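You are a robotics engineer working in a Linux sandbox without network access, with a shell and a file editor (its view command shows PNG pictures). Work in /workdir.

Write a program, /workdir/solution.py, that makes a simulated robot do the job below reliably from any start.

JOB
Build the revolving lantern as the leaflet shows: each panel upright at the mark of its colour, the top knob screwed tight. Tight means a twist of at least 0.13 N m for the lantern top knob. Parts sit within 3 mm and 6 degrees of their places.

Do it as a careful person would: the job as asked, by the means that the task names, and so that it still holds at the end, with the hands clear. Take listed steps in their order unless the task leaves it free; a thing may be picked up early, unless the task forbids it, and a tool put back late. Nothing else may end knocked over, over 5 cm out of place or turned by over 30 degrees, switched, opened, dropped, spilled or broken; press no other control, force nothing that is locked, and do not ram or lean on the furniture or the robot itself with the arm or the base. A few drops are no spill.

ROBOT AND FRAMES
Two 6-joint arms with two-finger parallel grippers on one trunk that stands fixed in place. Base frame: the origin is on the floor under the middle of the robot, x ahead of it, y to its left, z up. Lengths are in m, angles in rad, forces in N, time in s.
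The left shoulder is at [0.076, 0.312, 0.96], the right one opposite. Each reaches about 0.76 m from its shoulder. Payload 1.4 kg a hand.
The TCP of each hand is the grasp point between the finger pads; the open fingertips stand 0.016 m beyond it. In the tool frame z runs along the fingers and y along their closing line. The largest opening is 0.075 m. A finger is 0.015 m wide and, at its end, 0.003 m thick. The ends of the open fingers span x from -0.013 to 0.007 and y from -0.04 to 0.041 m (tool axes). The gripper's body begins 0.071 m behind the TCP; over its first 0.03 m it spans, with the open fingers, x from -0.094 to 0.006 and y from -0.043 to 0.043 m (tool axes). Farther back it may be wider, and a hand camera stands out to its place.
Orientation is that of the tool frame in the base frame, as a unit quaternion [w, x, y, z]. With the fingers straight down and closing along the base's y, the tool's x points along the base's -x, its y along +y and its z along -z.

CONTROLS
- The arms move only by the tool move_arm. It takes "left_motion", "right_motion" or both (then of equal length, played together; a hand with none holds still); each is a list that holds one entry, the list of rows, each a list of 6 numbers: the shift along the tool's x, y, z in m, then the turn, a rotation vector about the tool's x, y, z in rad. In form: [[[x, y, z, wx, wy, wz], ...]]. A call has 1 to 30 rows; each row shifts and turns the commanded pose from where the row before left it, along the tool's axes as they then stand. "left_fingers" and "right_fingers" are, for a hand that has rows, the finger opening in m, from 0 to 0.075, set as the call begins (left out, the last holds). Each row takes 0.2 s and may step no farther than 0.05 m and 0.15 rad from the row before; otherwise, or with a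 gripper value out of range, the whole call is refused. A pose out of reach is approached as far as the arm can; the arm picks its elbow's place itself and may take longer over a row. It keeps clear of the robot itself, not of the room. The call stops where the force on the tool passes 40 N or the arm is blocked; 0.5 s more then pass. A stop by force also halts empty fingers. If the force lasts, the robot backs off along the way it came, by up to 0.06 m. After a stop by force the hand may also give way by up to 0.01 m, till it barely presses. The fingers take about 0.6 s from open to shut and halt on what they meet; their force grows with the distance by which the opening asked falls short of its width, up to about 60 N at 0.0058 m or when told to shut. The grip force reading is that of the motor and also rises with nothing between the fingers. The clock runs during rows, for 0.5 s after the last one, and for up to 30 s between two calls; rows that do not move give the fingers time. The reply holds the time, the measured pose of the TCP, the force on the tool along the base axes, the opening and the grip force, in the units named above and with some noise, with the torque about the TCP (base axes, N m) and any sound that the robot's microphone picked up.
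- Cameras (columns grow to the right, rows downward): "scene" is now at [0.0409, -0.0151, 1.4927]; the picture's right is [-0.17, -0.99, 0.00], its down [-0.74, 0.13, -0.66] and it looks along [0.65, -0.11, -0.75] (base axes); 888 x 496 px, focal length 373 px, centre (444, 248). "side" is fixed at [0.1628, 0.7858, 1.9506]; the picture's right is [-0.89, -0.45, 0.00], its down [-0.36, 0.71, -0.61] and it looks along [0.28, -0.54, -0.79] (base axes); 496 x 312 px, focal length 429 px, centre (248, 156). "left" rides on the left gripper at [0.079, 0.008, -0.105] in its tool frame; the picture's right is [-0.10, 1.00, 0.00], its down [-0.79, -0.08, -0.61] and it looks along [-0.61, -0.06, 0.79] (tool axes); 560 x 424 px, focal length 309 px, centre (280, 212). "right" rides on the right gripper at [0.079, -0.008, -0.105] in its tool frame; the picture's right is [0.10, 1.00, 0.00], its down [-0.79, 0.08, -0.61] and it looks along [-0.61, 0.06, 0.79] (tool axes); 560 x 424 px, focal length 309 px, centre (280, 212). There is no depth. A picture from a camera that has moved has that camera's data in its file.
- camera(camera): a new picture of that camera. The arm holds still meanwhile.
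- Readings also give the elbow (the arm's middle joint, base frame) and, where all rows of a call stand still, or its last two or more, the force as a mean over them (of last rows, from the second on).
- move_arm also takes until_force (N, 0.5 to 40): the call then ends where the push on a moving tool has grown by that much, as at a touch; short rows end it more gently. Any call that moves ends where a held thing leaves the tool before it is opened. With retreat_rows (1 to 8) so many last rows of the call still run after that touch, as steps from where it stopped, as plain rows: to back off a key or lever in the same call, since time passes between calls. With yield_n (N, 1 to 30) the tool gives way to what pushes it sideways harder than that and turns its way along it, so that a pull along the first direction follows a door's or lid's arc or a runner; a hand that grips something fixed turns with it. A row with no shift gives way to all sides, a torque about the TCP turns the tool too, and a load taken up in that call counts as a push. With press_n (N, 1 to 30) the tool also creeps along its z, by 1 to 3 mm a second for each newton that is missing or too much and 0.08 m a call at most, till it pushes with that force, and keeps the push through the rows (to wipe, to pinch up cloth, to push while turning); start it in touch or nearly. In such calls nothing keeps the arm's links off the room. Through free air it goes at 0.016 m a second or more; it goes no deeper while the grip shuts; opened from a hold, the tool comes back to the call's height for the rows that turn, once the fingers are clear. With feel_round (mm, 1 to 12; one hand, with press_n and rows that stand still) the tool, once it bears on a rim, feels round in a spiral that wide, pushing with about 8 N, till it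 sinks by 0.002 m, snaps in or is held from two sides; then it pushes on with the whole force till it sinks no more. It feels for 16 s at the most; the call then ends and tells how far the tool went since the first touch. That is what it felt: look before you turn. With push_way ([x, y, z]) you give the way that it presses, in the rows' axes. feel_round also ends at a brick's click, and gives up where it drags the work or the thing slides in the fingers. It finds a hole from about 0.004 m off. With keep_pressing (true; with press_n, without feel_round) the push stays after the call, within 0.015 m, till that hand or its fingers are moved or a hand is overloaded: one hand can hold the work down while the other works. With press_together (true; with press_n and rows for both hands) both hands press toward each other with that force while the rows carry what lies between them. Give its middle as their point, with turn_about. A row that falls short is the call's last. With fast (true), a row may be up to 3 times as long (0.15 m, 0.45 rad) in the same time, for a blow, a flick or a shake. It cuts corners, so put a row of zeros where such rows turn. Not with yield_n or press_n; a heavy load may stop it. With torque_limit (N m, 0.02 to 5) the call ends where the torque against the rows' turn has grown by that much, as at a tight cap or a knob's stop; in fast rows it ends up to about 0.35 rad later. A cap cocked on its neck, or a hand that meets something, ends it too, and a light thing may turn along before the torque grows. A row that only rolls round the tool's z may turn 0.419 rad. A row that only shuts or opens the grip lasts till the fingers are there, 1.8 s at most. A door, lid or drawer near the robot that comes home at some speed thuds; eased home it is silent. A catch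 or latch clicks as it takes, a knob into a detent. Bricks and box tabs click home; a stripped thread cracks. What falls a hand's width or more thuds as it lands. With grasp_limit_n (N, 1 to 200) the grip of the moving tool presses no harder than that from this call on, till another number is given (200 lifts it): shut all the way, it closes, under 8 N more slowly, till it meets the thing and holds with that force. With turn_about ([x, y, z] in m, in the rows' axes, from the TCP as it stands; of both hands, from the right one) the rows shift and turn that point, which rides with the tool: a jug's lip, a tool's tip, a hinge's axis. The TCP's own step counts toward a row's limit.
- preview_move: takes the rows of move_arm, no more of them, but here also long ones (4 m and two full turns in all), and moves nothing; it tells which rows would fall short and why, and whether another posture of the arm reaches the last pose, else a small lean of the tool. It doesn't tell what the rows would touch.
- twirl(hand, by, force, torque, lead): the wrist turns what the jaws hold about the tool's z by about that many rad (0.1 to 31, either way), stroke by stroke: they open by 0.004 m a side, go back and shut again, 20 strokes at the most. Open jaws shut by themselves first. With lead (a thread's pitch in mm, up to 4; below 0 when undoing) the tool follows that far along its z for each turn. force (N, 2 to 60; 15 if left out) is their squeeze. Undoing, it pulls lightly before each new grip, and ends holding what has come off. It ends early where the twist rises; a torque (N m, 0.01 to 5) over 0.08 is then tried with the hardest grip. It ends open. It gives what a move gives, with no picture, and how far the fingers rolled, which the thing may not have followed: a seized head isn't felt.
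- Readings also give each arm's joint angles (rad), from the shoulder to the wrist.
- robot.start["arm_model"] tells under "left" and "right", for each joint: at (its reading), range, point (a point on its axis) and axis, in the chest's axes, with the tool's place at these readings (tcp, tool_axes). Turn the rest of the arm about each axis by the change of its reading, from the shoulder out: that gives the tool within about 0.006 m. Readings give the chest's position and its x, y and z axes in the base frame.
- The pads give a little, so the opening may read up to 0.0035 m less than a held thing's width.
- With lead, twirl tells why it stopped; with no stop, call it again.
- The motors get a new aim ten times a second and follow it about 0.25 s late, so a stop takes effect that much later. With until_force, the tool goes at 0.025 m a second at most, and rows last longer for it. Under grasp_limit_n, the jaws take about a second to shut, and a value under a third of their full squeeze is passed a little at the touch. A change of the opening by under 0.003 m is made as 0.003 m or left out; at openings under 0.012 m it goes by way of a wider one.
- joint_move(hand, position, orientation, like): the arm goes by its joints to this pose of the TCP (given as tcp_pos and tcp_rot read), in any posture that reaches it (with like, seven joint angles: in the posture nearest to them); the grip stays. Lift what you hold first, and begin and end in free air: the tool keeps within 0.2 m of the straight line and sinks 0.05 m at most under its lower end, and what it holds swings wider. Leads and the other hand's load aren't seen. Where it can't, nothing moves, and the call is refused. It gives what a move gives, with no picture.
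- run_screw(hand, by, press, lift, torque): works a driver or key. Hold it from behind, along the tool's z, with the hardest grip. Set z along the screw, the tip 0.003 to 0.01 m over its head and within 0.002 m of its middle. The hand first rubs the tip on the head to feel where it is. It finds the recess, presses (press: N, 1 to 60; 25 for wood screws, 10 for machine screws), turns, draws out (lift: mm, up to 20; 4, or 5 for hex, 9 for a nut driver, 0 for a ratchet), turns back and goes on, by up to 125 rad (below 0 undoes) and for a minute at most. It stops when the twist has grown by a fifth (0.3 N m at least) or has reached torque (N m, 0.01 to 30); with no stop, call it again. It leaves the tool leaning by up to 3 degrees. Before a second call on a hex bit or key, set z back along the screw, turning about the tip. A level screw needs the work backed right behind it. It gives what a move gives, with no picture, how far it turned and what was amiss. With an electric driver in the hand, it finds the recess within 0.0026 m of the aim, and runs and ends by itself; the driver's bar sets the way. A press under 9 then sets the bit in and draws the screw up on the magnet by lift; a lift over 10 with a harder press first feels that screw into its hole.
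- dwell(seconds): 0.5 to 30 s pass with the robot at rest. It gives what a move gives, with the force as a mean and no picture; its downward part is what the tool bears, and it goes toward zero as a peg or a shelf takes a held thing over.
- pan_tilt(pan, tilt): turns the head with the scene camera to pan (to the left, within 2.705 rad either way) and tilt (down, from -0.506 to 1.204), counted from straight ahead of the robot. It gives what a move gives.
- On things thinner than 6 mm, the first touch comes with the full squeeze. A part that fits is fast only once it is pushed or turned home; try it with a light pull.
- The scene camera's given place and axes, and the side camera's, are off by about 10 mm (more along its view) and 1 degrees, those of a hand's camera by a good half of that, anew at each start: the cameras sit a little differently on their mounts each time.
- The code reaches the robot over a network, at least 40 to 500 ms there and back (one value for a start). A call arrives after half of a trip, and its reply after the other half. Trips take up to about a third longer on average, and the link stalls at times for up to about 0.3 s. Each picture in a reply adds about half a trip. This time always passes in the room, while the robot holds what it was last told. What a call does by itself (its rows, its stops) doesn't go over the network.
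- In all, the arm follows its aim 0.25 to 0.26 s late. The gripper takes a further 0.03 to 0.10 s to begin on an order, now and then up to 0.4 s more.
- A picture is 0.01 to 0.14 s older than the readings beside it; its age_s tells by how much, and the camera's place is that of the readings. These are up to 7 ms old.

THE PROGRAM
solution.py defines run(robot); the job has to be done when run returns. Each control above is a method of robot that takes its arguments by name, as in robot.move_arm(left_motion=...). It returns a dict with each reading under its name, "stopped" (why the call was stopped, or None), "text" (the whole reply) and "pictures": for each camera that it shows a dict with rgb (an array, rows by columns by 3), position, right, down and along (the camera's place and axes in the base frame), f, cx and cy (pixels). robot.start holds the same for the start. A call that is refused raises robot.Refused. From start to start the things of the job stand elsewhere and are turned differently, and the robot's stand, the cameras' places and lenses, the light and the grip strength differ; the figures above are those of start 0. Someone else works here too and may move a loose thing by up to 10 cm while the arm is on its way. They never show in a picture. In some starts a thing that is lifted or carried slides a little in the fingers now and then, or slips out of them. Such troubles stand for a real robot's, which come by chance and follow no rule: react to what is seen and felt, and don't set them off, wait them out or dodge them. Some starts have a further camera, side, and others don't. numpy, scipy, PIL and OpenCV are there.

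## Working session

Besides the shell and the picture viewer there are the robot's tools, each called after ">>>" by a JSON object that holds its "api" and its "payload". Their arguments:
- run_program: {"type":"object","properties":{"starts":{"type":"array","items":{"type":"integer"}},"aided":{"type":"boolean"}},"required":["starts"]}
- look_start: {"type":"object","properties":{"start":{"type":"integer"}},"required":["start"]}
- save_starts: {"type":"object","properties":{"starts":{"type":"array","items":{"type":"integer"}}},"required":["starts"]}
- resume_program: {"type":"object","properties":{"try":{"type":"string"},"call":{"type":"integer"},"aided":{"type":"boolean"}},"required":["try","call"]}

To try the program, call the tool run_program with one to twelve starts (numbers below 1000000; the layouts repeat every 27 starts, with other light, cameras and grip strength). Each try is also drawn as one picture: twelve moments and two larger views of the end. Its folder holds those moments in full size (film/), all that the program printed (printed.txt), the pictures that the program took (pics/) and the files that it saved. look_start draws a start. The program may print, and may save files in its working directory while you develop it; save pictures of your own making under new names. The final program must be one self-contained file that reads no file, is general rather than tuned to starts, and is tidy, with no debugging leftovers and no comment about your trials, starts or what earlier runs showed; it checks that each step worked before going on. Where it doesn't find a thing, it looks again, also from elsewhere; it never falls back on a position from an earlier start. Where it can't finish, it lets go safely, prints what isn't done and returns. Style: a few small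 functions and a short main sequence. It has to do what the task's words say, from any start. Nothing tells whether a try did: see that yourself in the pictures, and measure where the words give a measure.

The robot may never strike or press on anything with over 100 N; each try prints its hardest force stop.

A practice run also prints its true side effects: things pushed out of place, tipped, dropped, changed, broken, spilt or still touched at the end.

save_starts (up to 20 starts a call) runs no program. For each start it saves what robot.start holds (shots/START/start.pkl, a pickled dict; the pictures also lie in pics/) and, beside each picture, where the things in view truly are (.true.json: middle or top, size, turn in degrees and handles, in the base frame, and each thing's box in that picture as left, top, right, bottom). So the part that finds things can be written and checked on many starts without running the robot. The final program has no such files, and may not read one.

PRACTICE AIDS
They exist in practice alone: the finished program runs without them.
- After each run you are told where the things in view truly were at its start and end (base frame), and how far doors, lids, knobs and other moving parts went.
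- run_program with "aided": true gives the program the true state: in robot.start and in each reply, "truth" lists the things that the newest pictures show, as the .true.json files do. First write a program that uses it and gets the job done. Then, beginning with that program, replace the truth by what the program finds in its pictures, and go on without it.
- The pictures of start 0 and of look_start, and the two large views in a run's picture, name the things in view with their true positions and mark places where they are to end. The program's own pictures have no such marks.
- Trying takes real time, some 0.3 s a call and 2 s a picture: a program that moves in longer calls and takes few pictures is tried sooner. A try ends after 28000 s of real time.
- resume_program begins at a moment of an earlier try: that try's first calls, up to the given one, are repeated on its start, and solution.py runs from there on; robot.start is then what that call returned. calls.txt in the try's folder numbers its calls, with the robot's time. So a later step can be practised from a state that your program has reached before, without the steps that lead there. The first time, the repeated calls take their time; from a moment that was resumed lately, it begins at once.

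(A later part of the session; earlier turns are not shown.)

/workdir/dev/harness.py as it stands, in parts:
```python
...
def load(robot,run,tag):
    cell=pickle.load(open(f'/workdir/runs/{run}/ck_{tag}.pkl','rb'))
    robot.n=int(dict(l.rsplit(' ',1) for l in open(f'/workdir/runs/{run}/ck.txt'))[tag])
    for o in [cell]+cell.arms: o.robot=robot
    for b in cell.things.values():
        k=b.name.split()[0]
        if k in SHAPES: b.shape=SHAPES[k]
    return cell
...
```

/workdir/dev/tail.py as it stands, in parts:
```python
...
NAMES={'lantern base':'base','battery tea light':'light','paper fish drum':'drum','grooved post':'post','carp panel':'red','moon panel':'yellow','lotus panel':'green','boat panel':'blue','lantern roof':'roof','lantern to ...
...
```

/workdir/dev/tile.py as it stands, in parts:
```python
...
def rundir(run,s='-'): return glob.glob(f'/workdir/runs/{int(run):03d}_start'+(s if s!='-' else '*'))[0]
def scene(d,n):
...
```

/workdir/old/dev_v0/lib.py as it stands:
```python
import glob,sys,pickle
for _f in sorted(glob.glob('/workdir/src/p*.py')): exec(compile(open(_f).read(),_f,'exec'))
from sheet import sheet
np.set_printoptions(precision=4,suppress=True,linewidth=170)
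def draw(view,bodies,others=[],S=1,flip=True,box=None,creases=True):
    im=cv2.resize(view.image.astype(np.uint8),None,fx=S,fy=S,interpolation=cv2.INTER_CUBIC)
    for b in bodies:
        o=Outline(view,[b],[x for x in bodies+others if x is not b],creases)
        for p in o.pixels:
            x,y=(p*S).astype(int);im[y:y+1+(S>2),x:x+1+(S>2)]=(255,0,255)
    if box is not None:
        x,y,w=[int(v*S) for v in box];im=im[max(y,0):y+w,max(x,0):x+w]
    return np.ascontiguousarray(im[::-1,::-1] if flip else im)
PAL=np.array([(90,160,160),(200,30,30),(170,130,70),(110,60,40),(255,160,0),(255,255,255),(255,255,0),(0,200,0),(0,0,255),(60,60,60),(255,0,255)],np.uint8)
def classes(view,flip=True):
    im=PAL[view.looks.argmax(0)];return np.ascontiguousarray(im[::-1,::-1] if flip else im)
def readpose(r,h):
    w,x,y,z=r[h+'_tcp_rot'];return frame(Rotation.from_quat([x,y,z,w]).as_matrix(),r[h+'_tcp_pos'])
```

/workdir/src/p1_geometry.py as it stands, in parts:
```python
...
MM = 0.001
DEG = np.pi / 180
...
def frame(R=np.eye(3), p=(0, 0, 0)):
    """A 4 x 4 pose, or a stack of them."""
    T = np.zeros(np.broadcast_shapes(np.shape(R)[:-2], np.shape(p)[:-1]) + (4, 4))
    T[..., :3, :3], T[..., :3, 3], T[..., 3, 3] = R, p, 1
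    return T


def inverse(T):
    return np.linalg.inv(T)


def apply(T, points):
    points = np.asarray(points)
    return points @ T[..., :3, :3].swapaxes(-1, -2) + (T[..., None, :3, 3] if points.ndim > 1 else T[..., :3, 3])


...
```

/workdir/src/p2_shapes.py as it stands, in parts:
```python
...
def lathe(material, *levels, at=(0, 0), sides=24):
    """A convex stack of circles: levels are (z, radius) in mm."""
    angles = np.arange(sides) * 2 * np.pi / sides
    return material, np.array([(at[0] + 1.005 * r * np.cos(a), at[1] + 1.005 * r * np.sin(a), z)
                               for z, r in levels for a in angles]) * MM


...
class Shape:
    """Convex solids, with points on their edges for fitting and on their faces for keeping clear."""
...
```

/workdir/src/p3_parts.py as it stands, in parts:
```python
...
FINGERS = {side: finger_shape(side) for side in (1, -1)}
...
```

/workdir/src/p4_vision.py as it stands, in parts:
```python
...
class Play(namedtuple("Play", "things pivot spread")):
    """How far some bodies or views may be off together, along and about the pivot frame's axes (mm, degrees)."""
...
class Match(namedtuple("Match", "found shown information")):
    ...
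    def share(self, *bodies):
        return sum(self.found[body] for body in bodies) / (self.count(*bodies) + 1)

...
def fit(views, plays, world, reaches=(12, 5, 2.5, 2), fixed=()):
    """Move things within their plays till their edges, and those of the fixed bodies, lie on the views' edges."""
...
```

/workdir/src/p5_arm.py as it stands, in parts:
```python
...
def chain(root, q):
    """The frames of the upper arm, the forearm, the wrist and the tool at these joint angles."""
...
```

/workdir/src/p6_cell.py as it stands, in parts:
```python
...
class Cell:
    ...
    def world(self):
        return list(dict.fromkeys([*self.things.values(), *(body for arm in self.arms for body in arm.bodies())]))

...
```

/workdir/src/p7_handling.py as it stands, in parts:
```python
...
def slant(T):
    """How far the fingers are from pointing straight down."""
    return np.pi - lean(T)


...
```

```bash
cd /workdir; for s in 45 46 48 49; do echo "=== $s"; grep -v "^ \[\|^ worst" runs/032_start$s/log.txt | cut -c1-170 | awk -v s=$s '{ if (s==45 || s==49) { if ($1!="sight" && $1!="poke" && $1!="down") print } else print }' | head -90; done
```

```text
=== 45
== raise_arms  ok: call 3, view 0, 8 s, cpu 5
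calibration [(array([ 0.2, -0.2,  0.2, -0.5,  0.8, -1. ]), array([-1., -0.,  1.])), (array([-0.2,  0.5,  0.1,  3.1,  0.6, -1.3]), array([13., -2., -2.]))] [0.576  0.1375 
  TRUE base [0.573, 0.136, 0.83] 114.0 0 [  0. 180.]
head [-10.3  -4.2  -8.8   0.   -0.    0.2]
 inspect stand True 0.94 [-1.7 -1.6 -5.1  0.4 -0.1 -0.7]
 inspect rack True 0.91 [-2.1 -3.4 -7.   0.1  1.5 -0.3]
 inspect roof True 0.95 [ 1.3 -0.6  0.2  0.3 -0.6 -0.1]
 inspect drum True 0.93 [-1.2  1.1 -4.1  0.4  0.2 -6.7]
 inspect light True 0.91 [ 2.2 -1.8 -2.1 -0.2 -0.   2.9]
 inspect knob True 0.81 [-0.7  0.4 -2.7 -3.7  0.2 -0. ]
head [13.5 -1.9  7.3 -0.1 -0.9  0.2]
== survey  ok: call 52, view 18, 156 s, cpu 34
regrasp knob right 46 45 lean 90 [0.4  0.17] True
 reach knob right tilt 46 change [ 1.6 -0.1  0.1 -0.3  0.1 -0.3] 0.88
  grip 0.0269
 inspect knob True 0.94 [-1.2  4.4  1.2 -7.5  0.8  0.6]
regrasp knob left 0 1 lean 90 [0.44 0.5 ] False
 reach knob left tilt 0 change [-1.   0.7  0.6  0.   0.1 -3. ] 0.84
  grip 0.0244
 inspect knob True 0.81 [-1.7  0.4 -2.2 -1.   0.6  0.1]
regrasp knob left 35 35 lean 20 [0.33 0.5 ] False
 reach knob left tilt 35 change [ 1.8 -0.7 -3.4  2.3  0.1  3.4] 0.42
  grip 0.0238
 inspect knob True 0.54 [  -3.3    1.8   -4.5  -23.     9.3 -132.9]
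regrasp light right 20 20 lean 0 [ 0.45 -0.5 ] False
 reach light right tilt 20 change [ 0.8  2.5  1.3  1.  -0.1  3.3] 0.93
  grip 0.0286
 inspect light True 0.98 [ 0.5  0.9 -3.2 -0.1  0.2 27.7]
shift [ 12.  249.5   0.    0.    0.  -29.5] 0.01
 reach base left tilt 30 change [-1.3  0.  -0.8  0.2 -0.2  0.2] 0.9
  grip 0.0053
 inspect base True 0.94 [1.6 4.1 1.7 0.2 0.6 3.7]
 reach light right tilt 5 change [ 1.9 -2.9  5.1  0.2 -0.3 -0.8] 0.96
  grip 0.0286
  TRUE base [0.33, 0.059, 0.83] 89.0 0 [  0. 180.]
  TRUE light [  0. -25.] -56.0 0 [18. 49.]
== try_step light ok: call 169, view 38, 392 s, cpu 79
 reach drum left tilt 25 change [-3.5  1.1 -0.8  0.9 -0.5  0.6] 0.88
  grip 0.0146
  TRUE base [0.33, 0.059, 0.83] 89.0 0 [  0. 180.]
  TRUE drum [ 0. -1.] 69.0 0 [ 62. 130.]
== try_step drum ok: call 213, view 53, 455 s, cpu 84
 reach post 1 left tilt 5 change [-0.   2.4  3.   0.6 -0.4 -0.6] 0.86
  grip 0.0174
  TRUE base [0.33, 0.059, 0.83] 89.0 0 [  0. 180.]
== try_step post 1 ok: call 243, view 62, 500 s, cpu 91
 reach post 2 left tilt 10 change [ 0.   0.3  0.1 -0.2  0.4 -0. ] 0.93
  grip 0.0171
  TRUE base [0.33, 0.059, 0.83] 89.0 0 [  0. 180.]
== try_step post 2 ok: call 273, view 71, 551 s, cpu 101
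 reach post 3 left tilt 15 change [-0.4 -0.6  0.2 -0.3  0.   0.1] 0.92
  grip 0.0171
  TRUE base [0.33, 0.059, 0.83] 89.0 0 [  0. 180.]
== try_step post 3 ok: call 320, view 82, 624 s, cpu 113
 reach post 4 left tilt 10 change [ 0.4 -0.4  0.9 -0.4 -0.2 -0.3] 0.76
  grip 0.0171
  TRUE base [0.33, 0.059, 0.83] 89.0 0 [  0. 180.]
  TRUE post [ 57. -55.] -179.0 0 [ 10. 158.]
  TRUE post [-56. -56.] -178.0 0 [ 10. 158.]
  TRUE post [-56.  56.] 90.0 0 [ 10. 158.]
  TRUE post [56. 56.] -180.0 0 [ 10. 158.]
== try_step post 4 ok: call 364, view 93, 698 s, cpu 126
 reach green right tilt 30 change [ 2.8 -3.5  6.5  2.2  1.4 -2.1] 0.88
  grip 0.0031
  wiggled 86 [ 1.3 -0.6 83.   0.1  0.1 -0. ]
  TRUE base [0.33, 0.059, 0.83] 89.0 0 [  0. 180.]
  TRUE green [ 0. 56.] 0.0 0 [ 24. 143.]
== try_step green ok: call 417, view 106, 776 s, cpu 141
 reach yellow right tilt 45 change [ 0.9  1.3 -0.9  0.7  0.1 -0.8] 0.85
  grip 0.0031
['right hand out of reach, approached as far as the arm can: row 1 (row 1: the arm would meet the other arm; short by 0.01 m and 0.0 rad)']
Trying again: the right arm stopped: out of reach.
Trying again: the right arm finds no free way.
Trying again: the right arm finds no free way.
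Trying again: the right arm finds no free way.
Trying again: the right arm finds no free way.
Trying again: the right arm finds no free way.
Trying again: the right arm finds no free way.
Trying again: the right arm finds no free way.
  TRUE base [0.33, 0.059, 0.83] 89.0 0 [  0. 180.]
  TRUE yellow [57. -0.] -90.0 0 [ 24. 143.]
== try_step yellow FAILED: call 476, view 119, 869 s, cpu 175
Trying again: the right arm finds no free way.
Trying again: the right arm finds no free way.
Trying again: the right arm finds no free way.
Trying again: the right arm finds no free way.
== stand_clear  FAILED: call 476, view 119, 869 s, cpu 188
Not done: fitting yellow, fitting blue, fitting red, fitting roof, fitting knob, tightening the knob, getting the hands clear.
=== 46
== raise_arms  ok: call 3, view 0, 8 s, cpu 5
calibration [(array([-0.2, -0.1,  0.3,  0.5,  0.9,  0.1]), array([5., 0., 1.])), (array([ 0.3,  0.1,  0.3, -0.5, -2.7,  1.8]), array([-2.,  3., -1.]))] [0.5255 0.1731 0.7
  TRUE base [0.522, 0.173, 0.83] -11.0 0 [  0. 180.]
head [  5.7   2.6 -15.7  -0.    0.3  -0.3]
 inspect stand True 0.92 [-0.5 -1.7 -2.7  0.5 -0.1 -1. ]
 inspect rack True 0.87 [ 4.5  5.  -7.   0.   0.1  0.7]
 inspect roof True 0.99 [ 0.8 -0.2 -0.3  0.2 -0.3 -0.1]
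 inspect drum True 0.93 [-1.5  1.3  0.3  0.1  0.8  3.1]
 inspect light True 0.95 [ 3.   2.1 -2.2  0.  -0.  -3.8]
 inspect knob True 0.92 [-0.7  0.9  3.5  1.1  0.1 -0. ]
head [ 3.4 -2.6  6.  -0.3 -0.3  0.3]
== survey  ok: call 49, view 18, 147 s, cpu 36
regrasp knob right 40 30 lean 20 [ 0.36 -0.43] False
 reach knob right tilt 40 change [-1.4 -0.6  1.7 -1.1 -0.1 -1.3] 0.43
  grip 0.0248
 inspect knob True 0.64 [  2.   -3.1  -1.7  18.4  13.8 105.6]
shift [-138.4 -249.2    0.     0.     0.     6. ] 0.045
 reach base left tilt 25 change [-1.1 -0.6 -0.6  0.3 -0.4  0. ] 0.93
  grip 0.0054
 inspect base True 0.96 [ 0.6  3.2 -1.5  0.1  0.4 -1.8]
 reach light left tilt 25 change [-2.3 -0.4 -1.2  0.3 -0.  -0.6] 0.98
  grip 0.0289
['left hand out of reach, approached as far as the arm can: row 7 (row 7: the arm would meet the other arm; short by 0.032 m and 0.07 rad)']
Trying again: the left arm stopped: out of reach.
['left hand out of reach, approached as far as the arm can: row 1 (row 1: the arm would meet the other arm; short by 0.027 m and 0.052 rad)']
Trying again: the left arm stopped: out of reach.
  sight 0.87 0.86 slid [-1.3 -0.   2.4  0.6  1.2  0.2] base [ 7.4 -3.   6.5] miss [-6.9 -7.9 26.  -1.9  0.4  0.4] []
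  sight 0.87 0.87 slid [ 0.   0.  -0.  -0.3  0.1 -0.3] base [ 0.   1.2 -0.9] miss [ 1.2 -1.7 13.9 -0.2  0.  -0.1] []
  sight 0.87 0.86 slid [-0.  -0.  -0.  -0.2 -0.2 -0. ] base [0.4 0.  0.1] miss [ 0.2 -0.4 11.7  0.1  0.   0. ] []
  poke 4 [-0.4 -0.1  8.6] 8.5 [ 2.1  0.4  3.1  0.5 -0.6  0. ]
  poke 4 [-0.6  0.8  8.2] 8.5 [ 0.8  0.3  3.1  0.4 -0.3 -0.1]
  sight 0.86 0.91 slid [ 0.  -0.   0.   0.1  0.1  0.1] base [-1.4 -1.  -0.4] miss [-0.5 -0.9  9.1 -0.6  0.3 -0. ] []
  poke 4 [-0.7 -0.5  8. ] 8.5 [ 1.6 -0.5  3.6  0.2 -0.4  0. ]
  poke 4 [0.1 0.9 7.3] 8.5 [ 1.8  1.   3.6  0.2 -0.5  0.1]
  sight 0.85 0.87 slid [-0.   0.   0.1 -0.  -0.1 -0.3] base [ 0.6  1.  -0.1] miss [ 0.3  1.5 10.6  0.6 -0.1 -0.3] []
  poke 4 [-2.6  0.   7.5] 6 [-0.1 -0.1  3.9 -0.1 -0.2  0.1]
  poke 4 [0.9 0.  8.4] 8.5 [ 1.6 -1.3  4.  -0.1 -0.5 -0. ]
  sight 0.85 0.87 slid [-0.  -0.   0.  -0.2 -0.   0. ] base [ 0.2 -0.1  0.9] miss [ 0.5  0.2 11.7  0.1 -0.2  0.1] []
  poke 4 [ 0.1 -0.2  7.9] 8.5 [ 1.3 -0.   3.  -0.1 -0.2  0. ]
  poke 4 [ 0.2 -1.1  8.4] 8.5 [ 0.1 -1.9  3.1  0.3 -0.5 -0.4]
Trying again: the light does not go in.
  sight 0.86 0.89 slid [ 0.1 -0.  -0.1  0.5 -0.   0.3] base [ 6.6 -2.   5.6] miss [-3.8 -4.4 24.6 -1.8 -0.8  1. ] []
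  sight 0.8 0.9 slid [ 0.1  0.  -0.  -0.1  0.1 -0. ] base [ 1.4  1.3 -0.3] miss [-0.2 -3.9 11.7 -0.4  0.4 -0.3] []
  sight 0.83 0.85 slid [-0.1  0.   0.1 -0.4 -0.2 -0.1] base [0.1 0.2 0.2] miss [-0.6  0.  10.8  0.6  0.4 -0.2] []
  poke 4 [-0.2  0.4  7.6] 8.5 [ 1.2 -0.6  3.2  0.3 -0.6 -0.2]
  poke 4 [-0.9  1.6  6.1] 8.5 [-0.  -0.6  3.1 -0.1 -0.3  0. ]
  sight 0.84 0.88 slid [ 0.  -0.  -0.1 -0.3  0.2 -0.1] base [-0.2 -0.4 -0. ] miss [ 0.6  1.5 11.6  0.2  0.2  0.2] []
  poke 4 [-0.1 -0.8  9.1] 8.5 [ 0.9 -0.9  3.   0.1 -0.3 -0. ]
  poke 4 [-0.7  0.4  6.9] 8.5 [ 0.9  0.1  2.9  0.2 -0.2 -0.1]
  sight 0.82 0.86 slid [ 0.  -0.  -0.   0.2 -0.2  0.2] base [-0.7 -0.9 -0.1] miss [ 0.5  1.3 11.7  0.3 -0.4  0. ] []
  poke 4 [-0.3  0.1  8.4] 8.5 [ 0.  -0.8  3.2 -0.1 -0.2  0. ]
  poke 4 [ 0.1 -0.2  8.3] 8.5 [ 0.8 -1.7  3.3  0.1 -0.4 -0. ]
  sight 0.8 0.9 slid [-0.  -0.   0.   0.1  0.2  0.3] base [0.1 0.1 0.4] miss [-1.7 -1.2  8.8 -0.3  0.5  0.2] []
  sight 0.82 0.87 slid [ 0.   0.  -0.   0.3 -0.1  0. ] base [ 0.8  0.9 -0.4] miss [-1.1 -1.7 11.3 -0.6  0.1 -0.2] []
  poke 4 [-0.6  1.   7.2] 8.5 [ 0.4  1.1  3.2  0.2 -0.4 -0. ]
  poke 4 [-1.3 -0.4  8.1] 8.5 [ 1.6 -0.5  3.   0.1 -0.5  0.3]
Trying again: the light does not go in.
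  sight 0.87 0.88 slid [ 0.  -0.  -0.   0.2 -0.2  0.2] base [ 5.  -1.7  5.7] miss [-2.4 -3.6 27.6 -1.2 -0.5  0.9] []
  sight 0.84 0.89 slid [ 0.  -0.  -0.  -0.2  0.1 -0. ] base [0.7 0.6 0.5] miss [ 0.4 -3.2 11.1 -0.2  0.4 -0.3] []
  sight 0.84 0.89 slid [-0.1 -0.   0.1 -0.2 -0.3  0.1] base [-0.3  0.3 -0.6] miss [-0.5  1.  12.   0.5 -0.   0.2] []
  poke 4 [0.6 0.2 7.7] 8.5 [ 0.5 -0.1  3.2 -0.1 -0.5 -0.4]
  poke 4 [-1.5 -0.1  7.3] 6 [ 1.  -1.   3.5 -0.2 -0.3  0.1]
  sight 0.84 0.87 slid [ 0.  -0.  -0.  -0.2  0.1  0.1] base [0.2 0.2 0. ] miss [ 0.9  0.4 11.  -0.1 -0.1  0.2] []
  poke 4 [-1.7 -0.5  8.3] 8.5 [ 0.9 -0.3  3.1  0.2 -0.3 -0.2]
  poke 4 [-1.1 -0.3  7.1] 8.5 [ 0.7  0.3  3.1  0.2 -0.3  0.1]
  sight 0.86 0.87 slid [ 0.  -0.  -0.  -0.1  0.   0.4] base [-0.7 -0.6  0.1] miss [ 0.2  2.1 11.3  0.4 -0.1  0.5] []
  sight 0.86 0.87 slid [ 0.   0.  -0.  -0.3 -0.1 -0.1] base [0.2 0.2 0. ] miss [ 0.6  0.1 11.7  0.   0.1  0.1] []
  poke 4 [-1.   0.2  7.6] 8.5 [-0.2 -0.4  2.9  0.  -0.1 -0.1]
  poke 4 [-0.4 -0.3  9.3] 8.5 [ 1.7 -0.9  3.3  0.   0.   0.1]
  sight 0.86 0.88 slid [-0.  -0.  -0.   0.2 -0.   0.1] base [-0.3 -0.6 -0.1] miss [ 0.3  0.  12.5 -0.3 -0.3  0. ] []
  poke 4 [0.5 0.2 9.1] 8.5 [ 0.9  0.7  3.1  0.1 -0.2  0. ]
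  poke 4 [-0.5 -1.2  7.6] 8.5 [ 0.6 -2.1  3.6 -0.2 -0.2 -0. ]
Trying again: the light does not go in.
['left hand out of reach, approached as far as the arm can: row 3 (row 3: the arm would meet the other arm; short by 0.018 m and 0.052 rad)']
Trying again: the left arm stopped: out of reach.
['right hand out of reach, approached as far as the arm can: row 1 (row 1: the arm would meet the other arm; short by 0.015 m and 0.087 rad)']
Trying again: the right arm stopped: out of reach.
['right hand out of reach, approached as far as the arm can: row 1 (row 1: the arm would meet the other arm; short by 0.014 m and 0.087 rad)']
Trying again: the right arm stopped: out of reach.
  TRUE base [0.334, -0.027, 0.83] -7.0 0 [  0. 180.]
  TRUE light [ 10. -65.] 52.0 16 [129. 170.]
== try_step light FAILED: call 386, view 73, 775 s, cpu 106
 inspect light True 0.92 [ -1.1  -1.6  -0.1   0.4   0.7 165.9]
== stand_clear  ok: call 397, view 74, 811 s, cpu 109
Not done: fitting light, fitting drum, fitting post 1, fitting post 2, fitting post 3, fitting post 4, fitting green, fitting yellow, fitting blue, fitting red, fitting r
=== 48
== raise_arms  ok: call 3, view 0, 7 s, cpu 5
calibration [(array([ 0.6,  0.6, -0.8, -3.3, -1.3, -4.2]), array([-18.,   7.,  -0.])), (array([-0.6,  0.2, -0. ,  0.4, -0.3, -0.2]), array([ 2.,  1., -0.]))] [ 0.5018 -0.
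  TRUE base [0.498, -0.046, 0.83] -5.0 0 [  0. 180.]
head [  0.8  -2.4 -13.4   0.3   0.2  -0.1]
 inspect stand True 0.86 [ 0.5  2.3 -5.8  1.2 -0.  -0.6]
 inspect rack True 0.91 [-1.2 -8.3 -4.3 -0.4  0.2  0.6]
 inspect roof True 0.98 [ 0.9  2.6 -4.6  0.3  0.2 -0.4]
 inspect drum True 0.91 [-0.2 -2.6 -2.1 -0.4 -0.3  3.9]
 inspect light True 0.95 [ 0.6 -2.1 -2.4 -0.3 -0.3 -5.8]
 inspect knob True 0.87 [-1.2 15.6  9.8 78.1  0.   0. ]
head [ 5.1 -0.4 -3.  -0.  -0.4 -0. ]
== survey  ok: call 47, view 18, 134 s, cpu 36
regrasp knob right 40 40 lean 90 [ 0.43 -0.51] True
 reach knob right tilt 40 change [-1.6  3.2  4.1 -1.1 -0.  -1.1] 0.69
  grip 0.0338
 inspect knob True 0.75 [ 1.4 -6.3 -3.9  4.3  0.7 -0.5]
regrasp knob right 35 35 lean 20 [ 0.42 -0.5 ] False
 reach knob right tilt 35 change [-4.7 -1.   3.5 -0.3  0.  -0.4] 0.32
  grip 0.0241
 inspect knob True 0.6 [  2.3   2.5  -0.6  23.1  11.2 125.8]
shift [-55.6 -92.5   0.    0.    0.    0.2] 0.01
 reach base right tilt 25 change [-1.2 -1.8  0.9  0.1 -0.2  0.1] 0.92
  grip 0.0053
 inspect base True 0.91 [-1.3 -2.4 -0.2 -0.1  0.2  2.9]
 reach light right tilt 50 change [-2.4 -3.2  1.5  1.2  0.1  0.8] 0.85
  grip 0.0286
  sight 0.84 0.74 slid [-0.6 -0.1  1.4  0.   0.6 -0.5] base [ 1.6  1.  -3. ] miss [-2.8  0.4 28.5  0.8  0.3 -0.1] []
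  sight 0.73 0.69 slid [ 0.2 -0.1 -0.4  0.2  0.3 -0.4] base [-0.7  1.5  0.3] miss [-0.3 -2.2 12.1  0.5 -0.6 -0.2] []
  sight 0.74 0.71 slid [-0.4  0.1 -0.1 -0.7  1.9  0.4] base [-0.3  0.  -0.2] miss [-0.2 -1.  11.8 -0.6 -2.1 -0.3] []
  sight 0.76 0.62 slid [ 0.4 -0.2  0.1 -0.  -1.8 -0.2] base [ 0.2  0.2 -0.3] miss [-1.3  0.6 10.8 -0.1  1.7 -0.2] []
  sight 0.76 0.63 slid [-0.1  0.   0.2 -0.1 -0.1 -0.3] base [ 0.6 -1.7  0.4] miss [ 0.5  0.9  9.9  0.1  0.5 -0. ] []
  poke 4 [-0.3 -0.5  7.3] 8.5 [ 1.5 -0.3  3.5 -0.1 -0.7  0.3]
  poke 4 [-0.2  0.9  8.3] 8.5 [ 2.1  0.3  3.5 -0.2 -0.7  0.2]
  sight 0.75 0.65 slid [ 0.  -0.   0.  -0.5  0.1  0.2] base [-0.5  0.7 -0.2] miss [-1.5 -0.2 10.5 -0.3 -0.1 -0.3] []
  poke 4 [ 0.4 -0.9  9. ] 8.5 [ 2.  -0.7  3.7  0.1 -1.1  0.4]
  poke 4 [-0.2  0.6  8.2] 6 [ 2.1 -0.4  4.1 -0.6 -0.6  0. ]
  sight 0.77 0.65 slid [-0.1 -0.1 -0.  -0.2  0.  -0.3] base [ 0.3 -0.5  0. ] miss [-1.5  1.9  8.1  0.5  0.4 -0.5] []
  sight 0.76 0.66 slid [ 0.1 -0.1  0.1  0.1 -0.1 -0.3] base [ 0.  -0.2  0.1] miss [-0.1 -0.8 11.7  0.2  0.3 -0.2] []
  poke 4 [-0.6  0.1  7.6] 8.5 [ 2.1 -0.2  3.5 -0.1 -0.9  0.5]
  poke 4 [ 0.4 -0.2  8.2] 8.5 [ 2.3  0.2  3.4  0.  -1.1  0.2]
  sight 0.74 0.6 slid [-0.  -0.  -0.1 -0.4  0.5 -0.1] base [-0.5  1.8 -0.1] miss [-1.5 -0.8 10.6  0.1 -0.6 -0.7] []
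  poke 4 [0.4 1.  8.7] 8.5 [ 1.6 -0.2  3.5 -0.  -1.1  0.2]
  poke 4 [-0.9 -1.1  8.1] 8.5 [ 0.5 -2.   3.3 -0.3 -0.5  0.1]
Trying again: the light does not go in.
  sight 0.79 0.74 slid [ 0.  -0.1  0.2 -0.1 -0.9 -0.5] base [ 1.1  1.5 -1.7] miss [-3.8 -7.  27.6  0.6  1.5 -0.8] []
  sight 0.73 0.78 slid [ 0.1 -0.1 -0.3  0.2  0.2 -0.2] base [-1.1  1.5 -0.3] miss [-2.3 -2.6 10.7 -0.  -0.3 -0.5] []
  sight 0.74 0.81 slid [ 0.  -0.1  0.  -0.1 -0.   0.5] base [ 0.   0.3 -0.1] miss [ 0.2 -0.3 11.7 -0.1 -0.2  0.2] []
  poke 4 [ 0.4 -0.6  7.8] 8.5 [ 1.  -0.6  3.6  0.1 -0.4  0. ]
  poke 4 [-0.5  0.8  8. ] 8.5 [ 1.3 -0.3  3.8  0.1 -0.7  0. ]
  sight 0.74 0.76 slid [ 0.   0.   0.   0.1 -0.2  0.2] base [-0.2 -0.2 -0.3] miss [ 1.1 -0.2 11.8  0.1 -0.2  0.3] []
  poke 4 [ 0.1 -1.1  8.4] 8.5 [ 0.9 -0.6  4.  -0.1 -0.2 -0.4]
  poke 4 [-0.   0.7  7.2] 8.5 [ 0.4  1.4  3.7  0.9 -0.8 -0.4]
  sight 0.73 0.77 slid [-0.   0.1  0.   0.1  0.1  0.1] base [-0.   0.2  0.3] miss [ 0.9  0.2 11.1  0.1 -0.3  0.3] []
  poke 4 [-0.8 -0.7  7.1] 8.5 [ 0.6 -0.8  3.6 -0.1 -0.9 -0.1]
  poke 4 [ 0.6 -1.1  8.2] 8.5 [ 1.3 -1.1  4.2 -0.  -0.1 -0.2]
  sight 0.73 0.74 slid [-0.1  0.   0.1  0.1 -0.  -0. ] base [ 0.6 -1.1  0.2] miss [ 0.6  0.  11.7  0.1  0.1 -0. ] []
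  poke 4 [-0.1  0.2  8.3] 8.5 [ 1.2 -0.1  3.4  0.1 -0.8  0.1]
  poke 4 [-0.5 -1.1  7.9] 8.5 [ 3.7 -5.9  4.5 -1.  -1.1  0.3]
Trying again: the light does not go in.
  sight 0.77 0.65 slid [-0.3  0.3  0.5 -0.4 -0.5  0.1] base [-1.7  2.  -3.2] miss [ -4.5 -11.7  27.7  -0.1   0.9  -0.5] []
  sight 0.73 0.75 slid [ 0.4 -0.3 -0.6  0.4  0.5  0.1] base [0.5 0.1 0.3] miss [ 1.3  0.2 10.5  0.4 -0.6  0.6] []
  poke 4 [-0.5 -0.2  7.6] 8.5 [ 1.3 -0.1  4.   0.4 -1.  -0.1]
  poke 4 [-0.7 -0.4  7. ] 8.5 [ 1.  -0.6  4.   0.1 -0.7  0.1]
  sight 0.74 0.73 slid [0.  0.  0.  0.3 0.  0.1] base [-0.1 -0.1 -0.1] miss [ 0.1  0.4 11.3  0.4 -0.3  0.3] []
  poke 4 [-0.3  0.8  6.5] 8.5 [ 1.7 -0.3  3.6  0.  -0.8  0.1]
  poke 4 [-0.8  1.   6.7] 1 [ 0.1 -1.4  4.7 -0.4 -0.1 -0.2]
  sight 0.75 0.78 slid [-0.   0.   0.   0.2 -0.   0.1] base [ 0.2 -0.3  0.2] miss [ 0.5  0.4 11.1 -0.2  0.1  0.5] []
  poke 4 [-0.2 -0.1  8.2] 8.5 [ 1.2 -0.5  3.5 -0.1 -0.7 -0. ]
  poke 4 [ 1.1 -0.7  7.4] 6 [ 2.5 -3.6  4.6 -0.6 -0.6  0. ]
  sight 0.75 0.75 slid [-0.1  0.   0.1  0.   0.1  0.2] base [-0.1  0.3 -0.1] miss [-0.1 -0.5 11.   0.1 -0.   0.1] []
  poke 4 [-0.2  0.4  8. ] 8.5 [ 1.3 -0.2  4.  -0.  -1.1  0.1]
  poke 4 [-0.3 -1.2  8.8] 8.5 [ 0.4 -0.6  3.9  0.1 -0.4 -0. ]
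Trying again: the light does not go in.
  sight 0.82 0.78 slid [-0.3  0.2  0.4  0.  -0.2 -0.2] base [ 0.8  2.4 -2. ] miss [ -5.6 -13.   23.9   0.6   0.8  -0.6] []
  sight 0.8 0.79 slid [ 0.3 -0.2 -0.5  0.   0.2 -0.1] base [-0.3  0.6 -0.2] miss [ 0.5 -1.7 10.8 -0.2 -0.4 -0. ] []
  poke 4 [-0.5  0.2  8. ] 8.5 [ 1.3 -0.7  3.8  0.2 -1.1  0.1]
  poke 4 [-0.6  0.4  7.8] 8.5 [ 0.2 -1.   3.9 -0.1 -0.4  0.2]
  sight 0.79 0.77 slid [-0.  -0.1  0.1 -0.  -0.1  0.2] base [ 0.4 -0.4 -0.1] miss [ 0.7 -0.1 11.1 -0.1  0.1  0.3] []
  poke 4 [-0.1 -0.3  6.8] 8.5 [ 1.5 -0.1  3.9  0.1 -0.8 -0. ]
  poke 4 [0.8 0.2 7. ] 8.5 [ 1.6 -0.   4.  -0.3 -0.8  0.1]
  sight 0.8 0.73 slid [-0.  -0.   0.1  0.2  0.   0. ] base [ 0.  -0.   0.2] miss [ 0.5 -0.4 10.3  0.2  0.   0.4] []
  poke 4 [-1.1  0.4  7.2] 8.5 [ 0.5 -0.5  3.6 -0.1 -0.9  0.3]
  poke 4 [0.1 0.9 7.3] 8.5 [ 1.5  0.3  3.6  0.3 -0.5 -0. ]
  sight 0.81 0.77 slid [-0.   0.   0.1  0.  -0.   0.2] base [-0.3  0.3 -0.2] miss [ 0.6  0.  11.   0.  -0.1 -0. ] []
  poke 4 [-0.3  1.3  7.5] 8.5 [ 1.6  0.2  4.   0.  -0.9  0.1]
  poke 4 [-0.3 -1.3  8.2] 8.5 [ 0.7 -0.9  4.2  0.2 -0.8  0.1]
Trying again: the light does not go in.
  sight 0.73 0.75 slid [-0.3  0.4  0.5 -0.2 -0.1 -0.4] base [-0.4  2.4 -2.6] miss [ -7.2 -16.6  19.9   0.7   0.4  -0.8] []
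  sight 0.7 0.68 slid [ 0.3 -0.2 -0.5 -0.   0.1  0.5] base [-0.1  0.  -0.1] miss [ 1.4 -1.2  8.9 -0.6 -0.6  0.6] []
  poke 4 [ 0.2 -0.2  8.5] 8.5 [ 1.5 -0.4  3.7 -0.1 -0.5  0. ]
=== 49
== raise_arms  ok: call 3, view 0, 8 s, cpu 5
calibration [(array([ 0.6, -0. ,  0.5,  1.7, -1.4,  0.6]), array([10.,  2., -1.])), (array([-0.5,  0.3,  0.1, -2.3,  0.7, -1.7]), array([-9.,  0.,  2.]))] [0.5503 0.0849 
  TRUE base [0.548, 0.084, 0.83] -85.0 0 [  0. 180.]
head [ -7.6  -5.3 -24.5   0.2  -0.6   0.6]
 inspect stand True 0.93 [-1.2 -3.  -6.6  0.2 -0.2 -0.6]
 inspect rack True 0.91 [ 7.4 -1.4 -7.5 -0.4 -1.3  0.7]
 inspect roof True 0.98 [ 1.5 -1.2 -2.4  0.2 -0.5 -0.1]
 inspect drum True 0.92 [-0.3  0.4 -1.9  0.4  0.  -0.9]
 inspect light True 0.83 [-2.2  1.1 -0.5 -0.3  0.6 -0.3]
 inspect knob True 0.76 [ -8.7  10.1  14.4  93.3 -49.5  93.6]
head [ 8.  -0.7  8.8  0.  -0.6  0.2]
== survey  ok: call 51, view 18, 187 s, cpu 44
regrasp knob right 5 5 lean 90 [ 0.43 -0.47] False
 reach knob right tilt 5 change [ 1.1 -0.9  0.  -0.1  0.3  0.8] 0.8
  grip 0.0246
 inspect knob True 0.74 [-0.5 -4.8  0.5 -0.5  0.7  0. ]
regrasp knob right 35 35 lean 20 [ 0.42 -0.47] False
 reach knob right tilt 35 change [ 1.2  0.5 -1.3 -0.2  0.2 -0.3] 0.45
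  grip 0.024
 inspect knob True 0.6 [ -4.2   0.1  -3.9  19.   13.5 111. ]
shift [ -44.9 -106.6    0.     0.     0.    -2.2] 0.01
 reach base left tilt 25 change [-0.4  0.5  0.2  0.2 -0.4 -0.1] 0.94
  grip 0.0054
 inspect base True 0.95 [-1.3  1.  -0.4 -0.  -0.2 -1.7]
 reach light left tilt 20 change [ 0.5  2.5  0.5 -0.1 -0.8  1.1] 0.97
  grip 0.0285
  TRUE base [0.425, 0.13, 0.83] -88.0 0 [  0. 180.]
  TRUE light [ -1. -26.] -64.0 0 [18. 49.]
== try_step light ok: call 137, view 33, 399 s, cpu 81
 reach drum right tilt 50 change [ 0.9  0.2  1.2 -0.1 -0.1 -0.9] 0.68
  grip 0.015
  TRUE base [0.425, 0.13, 0.83] -88.0 0 [  0. 180.]
  TRUE drum [0. 1.] 123.0 0 [ 62. 130.]
== try_step drum ok: call 188, view 50, 500 s, cpu 95
 reach post 1 left tilt 20 change [ 0.2  2.1  4.   0.1  0.5 -0.1] 0.95
  grip 0.0174
  TRUE base [0.425, 0.13, 0.83] -88.0 0 [  0. 180.]
== try_step post 1 ok: call 221, view 61, 570 s, cpu 105
 reach post 2 left tilt 10 change [ 1.3 -0.4  0.   0.1 -0.3  1.3] 0.85
  grip 0.0171
  TRUE base [0.425, 0.13, 0.83] -88.0 0 [  0. 180.]
== try_step post 2 ok: call 260, view 72, 653 s, cpu 116
 reach post 3 left tilt 10 change [-0.6 -1.1 -0.2  0.2 -2.6  1.4] 0.8
  grip 0.0171
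  TRUE base [0.425, 0.13, 0.83] -88.0 0 [  0. 180.]
== try_step post 3 ok: call 291, view 81, 722 s, cpu 125
 reach post 4 left tilt 10 change [-0.7  0.   2.3  0.2  0.7  0.5] 0.77
  grip 0.0171
  TRUE base [0.425, 0.13, 0.83] -88.0 0 [  0. 180.]
  TRUE post [ 56. -56.] 0.0 0 [ 10. 158.]
  TRUE post [-56. -56.] -90.0 0 [ 10. 158.]
  TRUE post [-56.  56.] 0.0 0 [ 10. 158.]
  TRUE post [57. 56.] 0.0 0 [ 10. 158.]
== try_step post 4 ok: call 329, view 92, 806 s, cpu 140
Trying again: the green is out of reach.
Trying again: the green is out of reach.
Trying again: the green is out of reach.
Trying again: the green is out of reach.
Trying again: the green is out of reach.
Trying again: the green is out of reach.
Trying again: the green is out of reach.
Trying again: the green is out of reach.
  TRUE base [0.425, 0.13, 0.83] -88.0 0 [  0. 180.]
== try_step green FAILED: call 339, view 100, 820 s, cpu 248
== stand_clear  ok: call 339, view 100, 820 s, cpu 248
Not done: fitting green, fitting yellow, fitting blue, fitting red, fitting roof, fitting knob, tightening the knob.
```

```bash
cd /workdir/dev; cat > /tmp/la.py <<'E'
from tile import *
for run,s in [(32,'45'),(32,'46'),(32,'48'),(32,'49'),(30,'32'),(30,'37'),(30,'39'),(30,'43')]:
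    d=rundir(run,s)
    ns=[int(l.split()[0]) for l in open(d+'/views.txt') if 'sight light' in l][:10]
    print(run,s)
    for n in ns[::2]:
        k=pickle.load(open(f'{d}/v/{n:03d}.pkl','rb'))
        B={n:T for n,T,p in k['bodies']}
        t={NAMES.get(x['name']):x for x in k['truth'] or []}
        est=apply(inverse(B['base']),B['light'][:3,3])*1e3
        out=''
        for i,(q,w,m) in enumerate(k['arms']):
            if w<0.04:
                root=k.get('roots',[np.array([0.06,0.3,0.96]),np.array([0.06,-0.3,0.96])])[i]
                T=chain(root,q)[-1]
                tips=np.vstack([apply(inverse(B['light'])@T@frame(p=(0,sd*w/2,0)),FINGERS[sd].corners) for sd in (1,-1)])
                out=f'tips over foot {tips[:,2].min()*1e3:.1f} slant {slant(T)/DEG:.0f}'
        tr=t.get('light')
        print('  ',n,'est',est.round(1),'true foot',tr and round(tr['foot_top_z'][0]*1e3-740,1),out)
E
python3 /tmp/la.py 2>&1 | head -70; cp /tmp/la.py /workdir/dev/_la.py; python3 _la.py; rm _la.py; cd ..; grep -h -m3 "poke 4" runs/030*/log.txt runs/032_start45/log.txt runs/032_start49/log.txt
```

```text
Traceback (most recent call last):
  File "/tmp/la.py", line 1, in <module>
    from tile import *
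ModuleNotFoundError: No module named 'tile'
32 45
   32 est [ -2.6 -30.   46.9] true foot 48.0 tips over foot 6.7 slant 5
   34 est [ -0.5 -26.3  28.4] true foot 30.0 tips over foot 7.0 slant 6
   36 est [ -0.2 -24.8  16.2] true foot 18.0 tips over foot 52.0 slant 6
32 46
   27 est [ -8.7 -31.9  44. ] true foot 46.0 tips over foot 2.1 slant 24
   29 est [  0.7 -28.   31.9] true foot 34.0 tips over foot 2.3 slant 25
   31 est [  0.  -26.4  29.7] true foot 32.0 tips over foot 2.3 slant 25
   33 est [ -0.7 -26.8  27.1] true foot 29.0 tips over foot 2.3 slant 25
   35 est [  0.6 -24.6  28.6] true foot 30.0 tips over foot 2.3 slant 26
32 48
   27 est [ -1.8 -28.2  46.5] true foot 47.0 tips over foot 0.7 slant 49
   29 est [  1.7 -27.4  30.1] true foot 31.0 tips over foot 0.6 slant 49
   31 est [  0.7 -26.7  29.8] true foot 31.0 tips over foot 0.8 slant 49
   33 est [ -1.2 -26.8  28.8] true foot 29.0 tips over foot 0.8 slant 47
   35 est [ -0.5 -25.1  27.9] true foot 29.0 tips over foot 0.7 slant 48
32 49
   27 est [ -0.9 -32.2  36.5] true foot 46.0 tips over foot 12.8 slant 21
   29 est [  0.3 -26.1  29.2] true foot 38.0 tips over foot 12.9 slant 25
   31 est [ -0.8 -26.1  16.4] true foot 18.0 tips over foot 51.1 slant 26
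30 32
   27 est [  4.7 -23.1  43.8] true foot 45.0 tips over foot 7.7 slant 1
   29 est [ -0.8 -25.3  29.5] true foot 31.0 tips over foot 8.7 slant 1
   31 est [  1.6 -26.5  30.1] true foot 32.0 tips over foot 8.9 slant 1
   33 est [ -0.1 -26.4  16.4] true foot 18.0 tips over foot 48.3 slant 1
30 37
   33 est [  1.9 -19.9  48.3] true foot 50.0 tips over foot 7.9 slant 5
   37 est [ -1.  -24.9  44.4] true foot 46.0 tips over foot 7.6 slant 7
   39 est [ -0.7 -26.5  28.8] true foot 31.0 tips over foot 7.9 slant 6
   41 est [ -0.3 -25.   16.7] true foot 18.0 tips over foot 47.7 slant 6
30 39
30 43
   29 est [ -1.  -28.1  45. ] true foot 46.0 tips over foot 3.5 slant 15
   31 est [ -0.3 -25.7  29.6] true foot 31.0 tips over foot 3.2 slant 15
   33 est [ -1.  -26.   16.6] true foot 17.0 tips over foot 48.7 slant 15
  poke 4 [0.4 0.3 8.4] 3.5 [ 0.7 -0.9  0.1 -0.1 -0.   0.3]
  poke 4 [-0.2  0.4  7.4] 3.5 [-0.1  0.5  0.4  0.1  0.2  0.1]
  poke 4 [ 1.  -0.   9.4] 1 [ 0.6  0.1  2.6 -0.2 -0.  -0.1]
  poke 4 [ 0.2 -0.3  7.5] 6 [-0.4 -0.1  2.5 -0.  -0.3  0.2]
  poke 4 [0.6 0.2 7.2] 1 [ 0.4 -0.4  2.5  0.  -0.   0.1]
```

```bash
cd /workdir/dev; python3 tile.py 32 49 27,28,29,30,31,32 light,110,12; grep -n "sight\|poke\|down" ../runs/032_start49/log.txt | head -6
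```

```text
38:  sight 0.92 0.76 slid [ 3.2  0.6 -7.3 -1.7  4.9 -1.4] base [ 2.4  1.5 -1.2] miss [-4.9  3.9 18.5 -0.6  5.1  0.6] []
39:  sight 0.89 0.76 slid [ 0.2 -0.1 -0.1 -0.1 -0.2 -0.4] base [0.1 0.2 0. ] miss [-0.3 -0.2 11.2  0.3  0.4 -0.2] []
40:  poke 4 [0.6 0.2 7.2] 1 [ 0.4 -0.4  2.5  0.  -0.   0.1]
41:  down [ 0.4 -0.4  2.5  0.  -0.   0.1]
42:  sight 0.92 0.97 slid [ 0.8  0.2  1.8  0.4 -0.3  0.1] base [-0.5 -0.1  0.8] miss [ 0.3  0.7 -1.6  0.4  0.2 -0.1] []
49:  sight 0.84 0.55 slid [-1.8  0.8 -0.1 -0.6  0.1 -2.2] base [-1.8  4.4  4.5] miss [ -1.7  -0.6 128.6   1.1   1.3  -2. ] []
```

View /tmp/a.jpg

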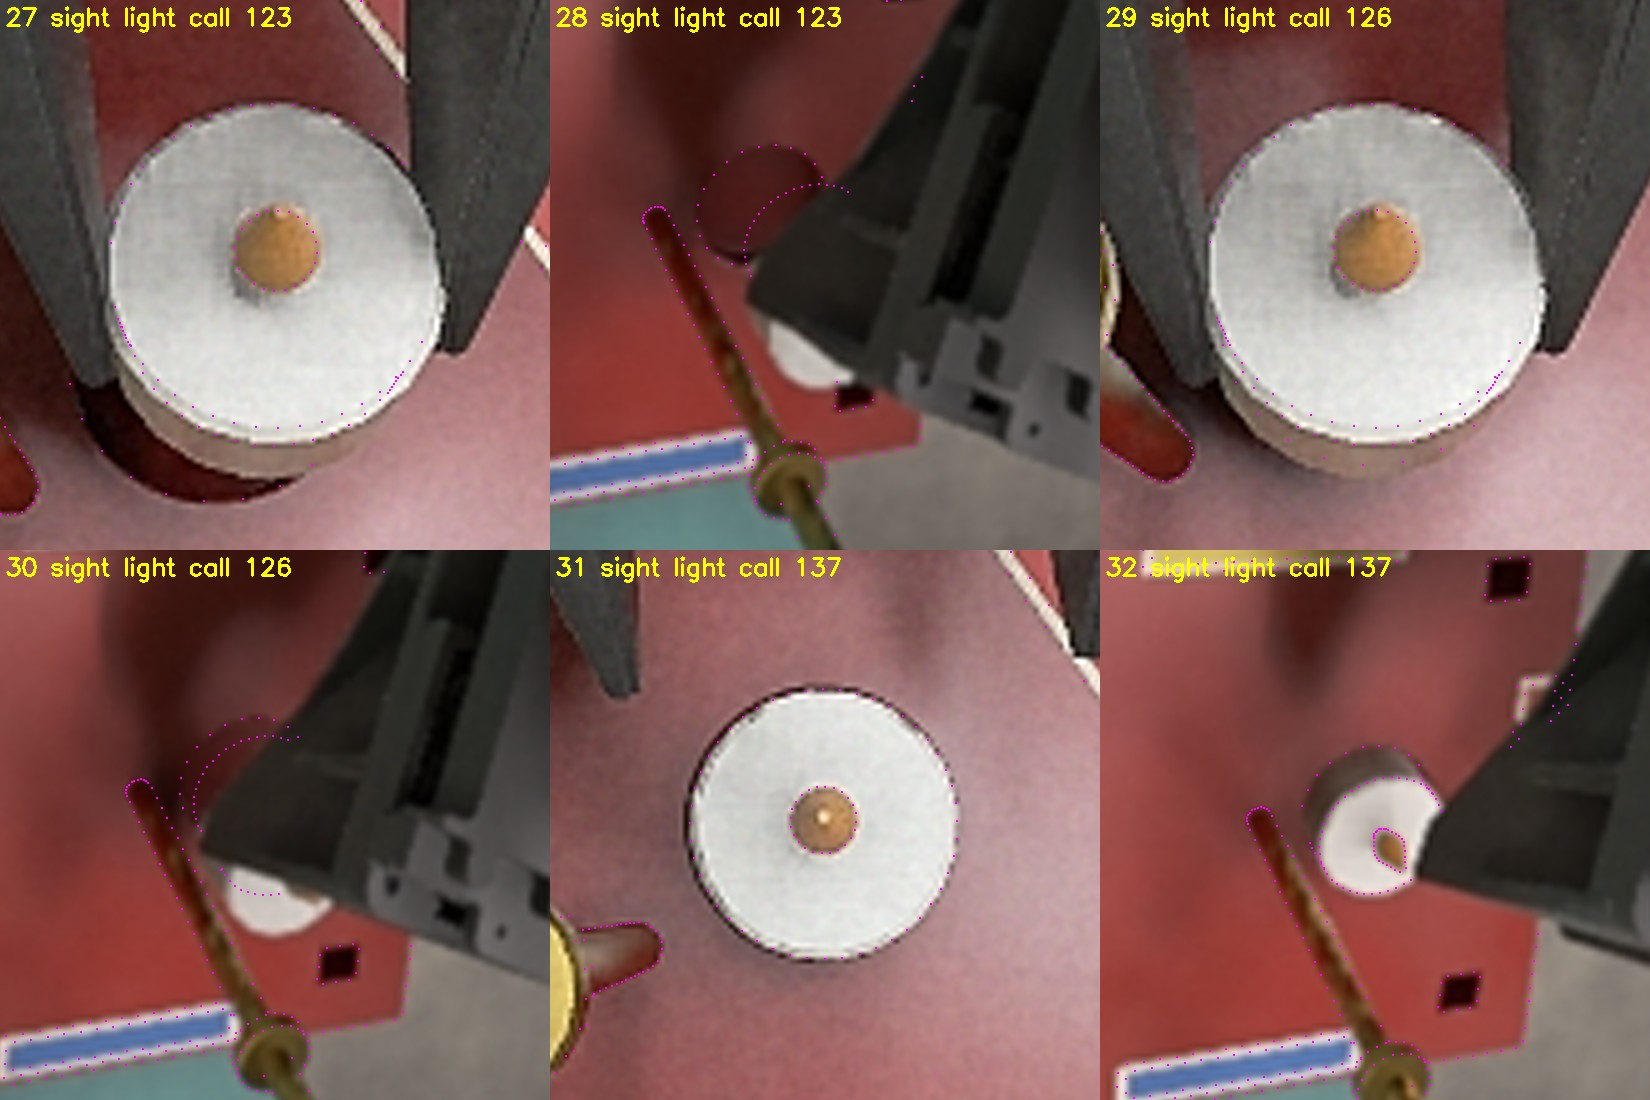

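```bash
cd /workdir/dev; cat > _a.py <<'E'
from tile import *
cases=[(32,'45',36),(32,'49',31),(30,'32',33),(30,'37',41),(30,'43',33)]
for run,s,n in cases:
    d=rundir(run,s);k,v,c=scene(d,n);k2,v2,_=scene(d,n+1);base=c.things['base'];L=c.things['light']
    out=[]
    for r in (14.6,15):
        for name,sol in (('top',[lathe("other",(0,r),(16.8,r)),lathe("white",(16.8,r),(17,r))]),('flame',[lathe("brass",(17,2),(22,3.6),(31,0.6))])):
            L.shape=Shape(sol,2*MM,4*MM);L.local=frame(p=(0,-.026,.018))
            m=fit([v,v2],[Play([L],L.pose,(2,2,4,.1,.1,.1))],c.world(),(6,4,2,2))
            out.append(f'{name} r{r} {(L.local[:3,3]*1e3).round(1)} {m.share(L):.2f}')
    print(run,s,*out,sep='\n   ')
E
python3 _a.py; python3 tile.py 32 45 33,35,37 light,70,12
```

```text
32
   45
   top r14.6 [  0.  -24.8  16.7] 0.95
   flame r14.6 [ -0.2 -24.9  16.7] 0.93
   top r15 [ -0.2 -24.9  16.2] 0.96
   flame r15 [ -0.2 -24.9  16.7] 0.93
32
   49
   top r14.6 [ -0.7 -25.8  17.3] 0.98
   flame r14.6 [ -0.6 -25.9  17.6] 0.52
   top r15 [ -0.7 -26.   16.4] 0.98
   flame r15 [ -0.6 -25.9  17.6] 0.52
30
   32
   top r14.6 [ -0.6 -25.7  17.9] 0.88
   flame r14.6 [  0.1 -26.3  16.5] 0.93
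   top r15 [ -0.1 -26.2  16.6] 0.97
   flame r15 [  0.1 -26.3  16.5] 0.93
30
   37
   top r14.6 [  0.1 -24.8  17.8] 0.89
   flame r14.6 [ -0.2 -25.   17.1] 0.84
   top r15 [ -0.3 -25.1  16.7] 0.96
   flame r15 [ -0.2 -25.   17.1] 0.84
30
   43
   top r14.6 [ -0.8 -25.7  17.4] 0.84
   flame r14.6 [ -0.8 -25.8  17.4] 0.82
   top r15 [ -0.7 -26.   16.4] 0.95
   flame r15 [ -0.8 -25.8  17.4] 0.82
```

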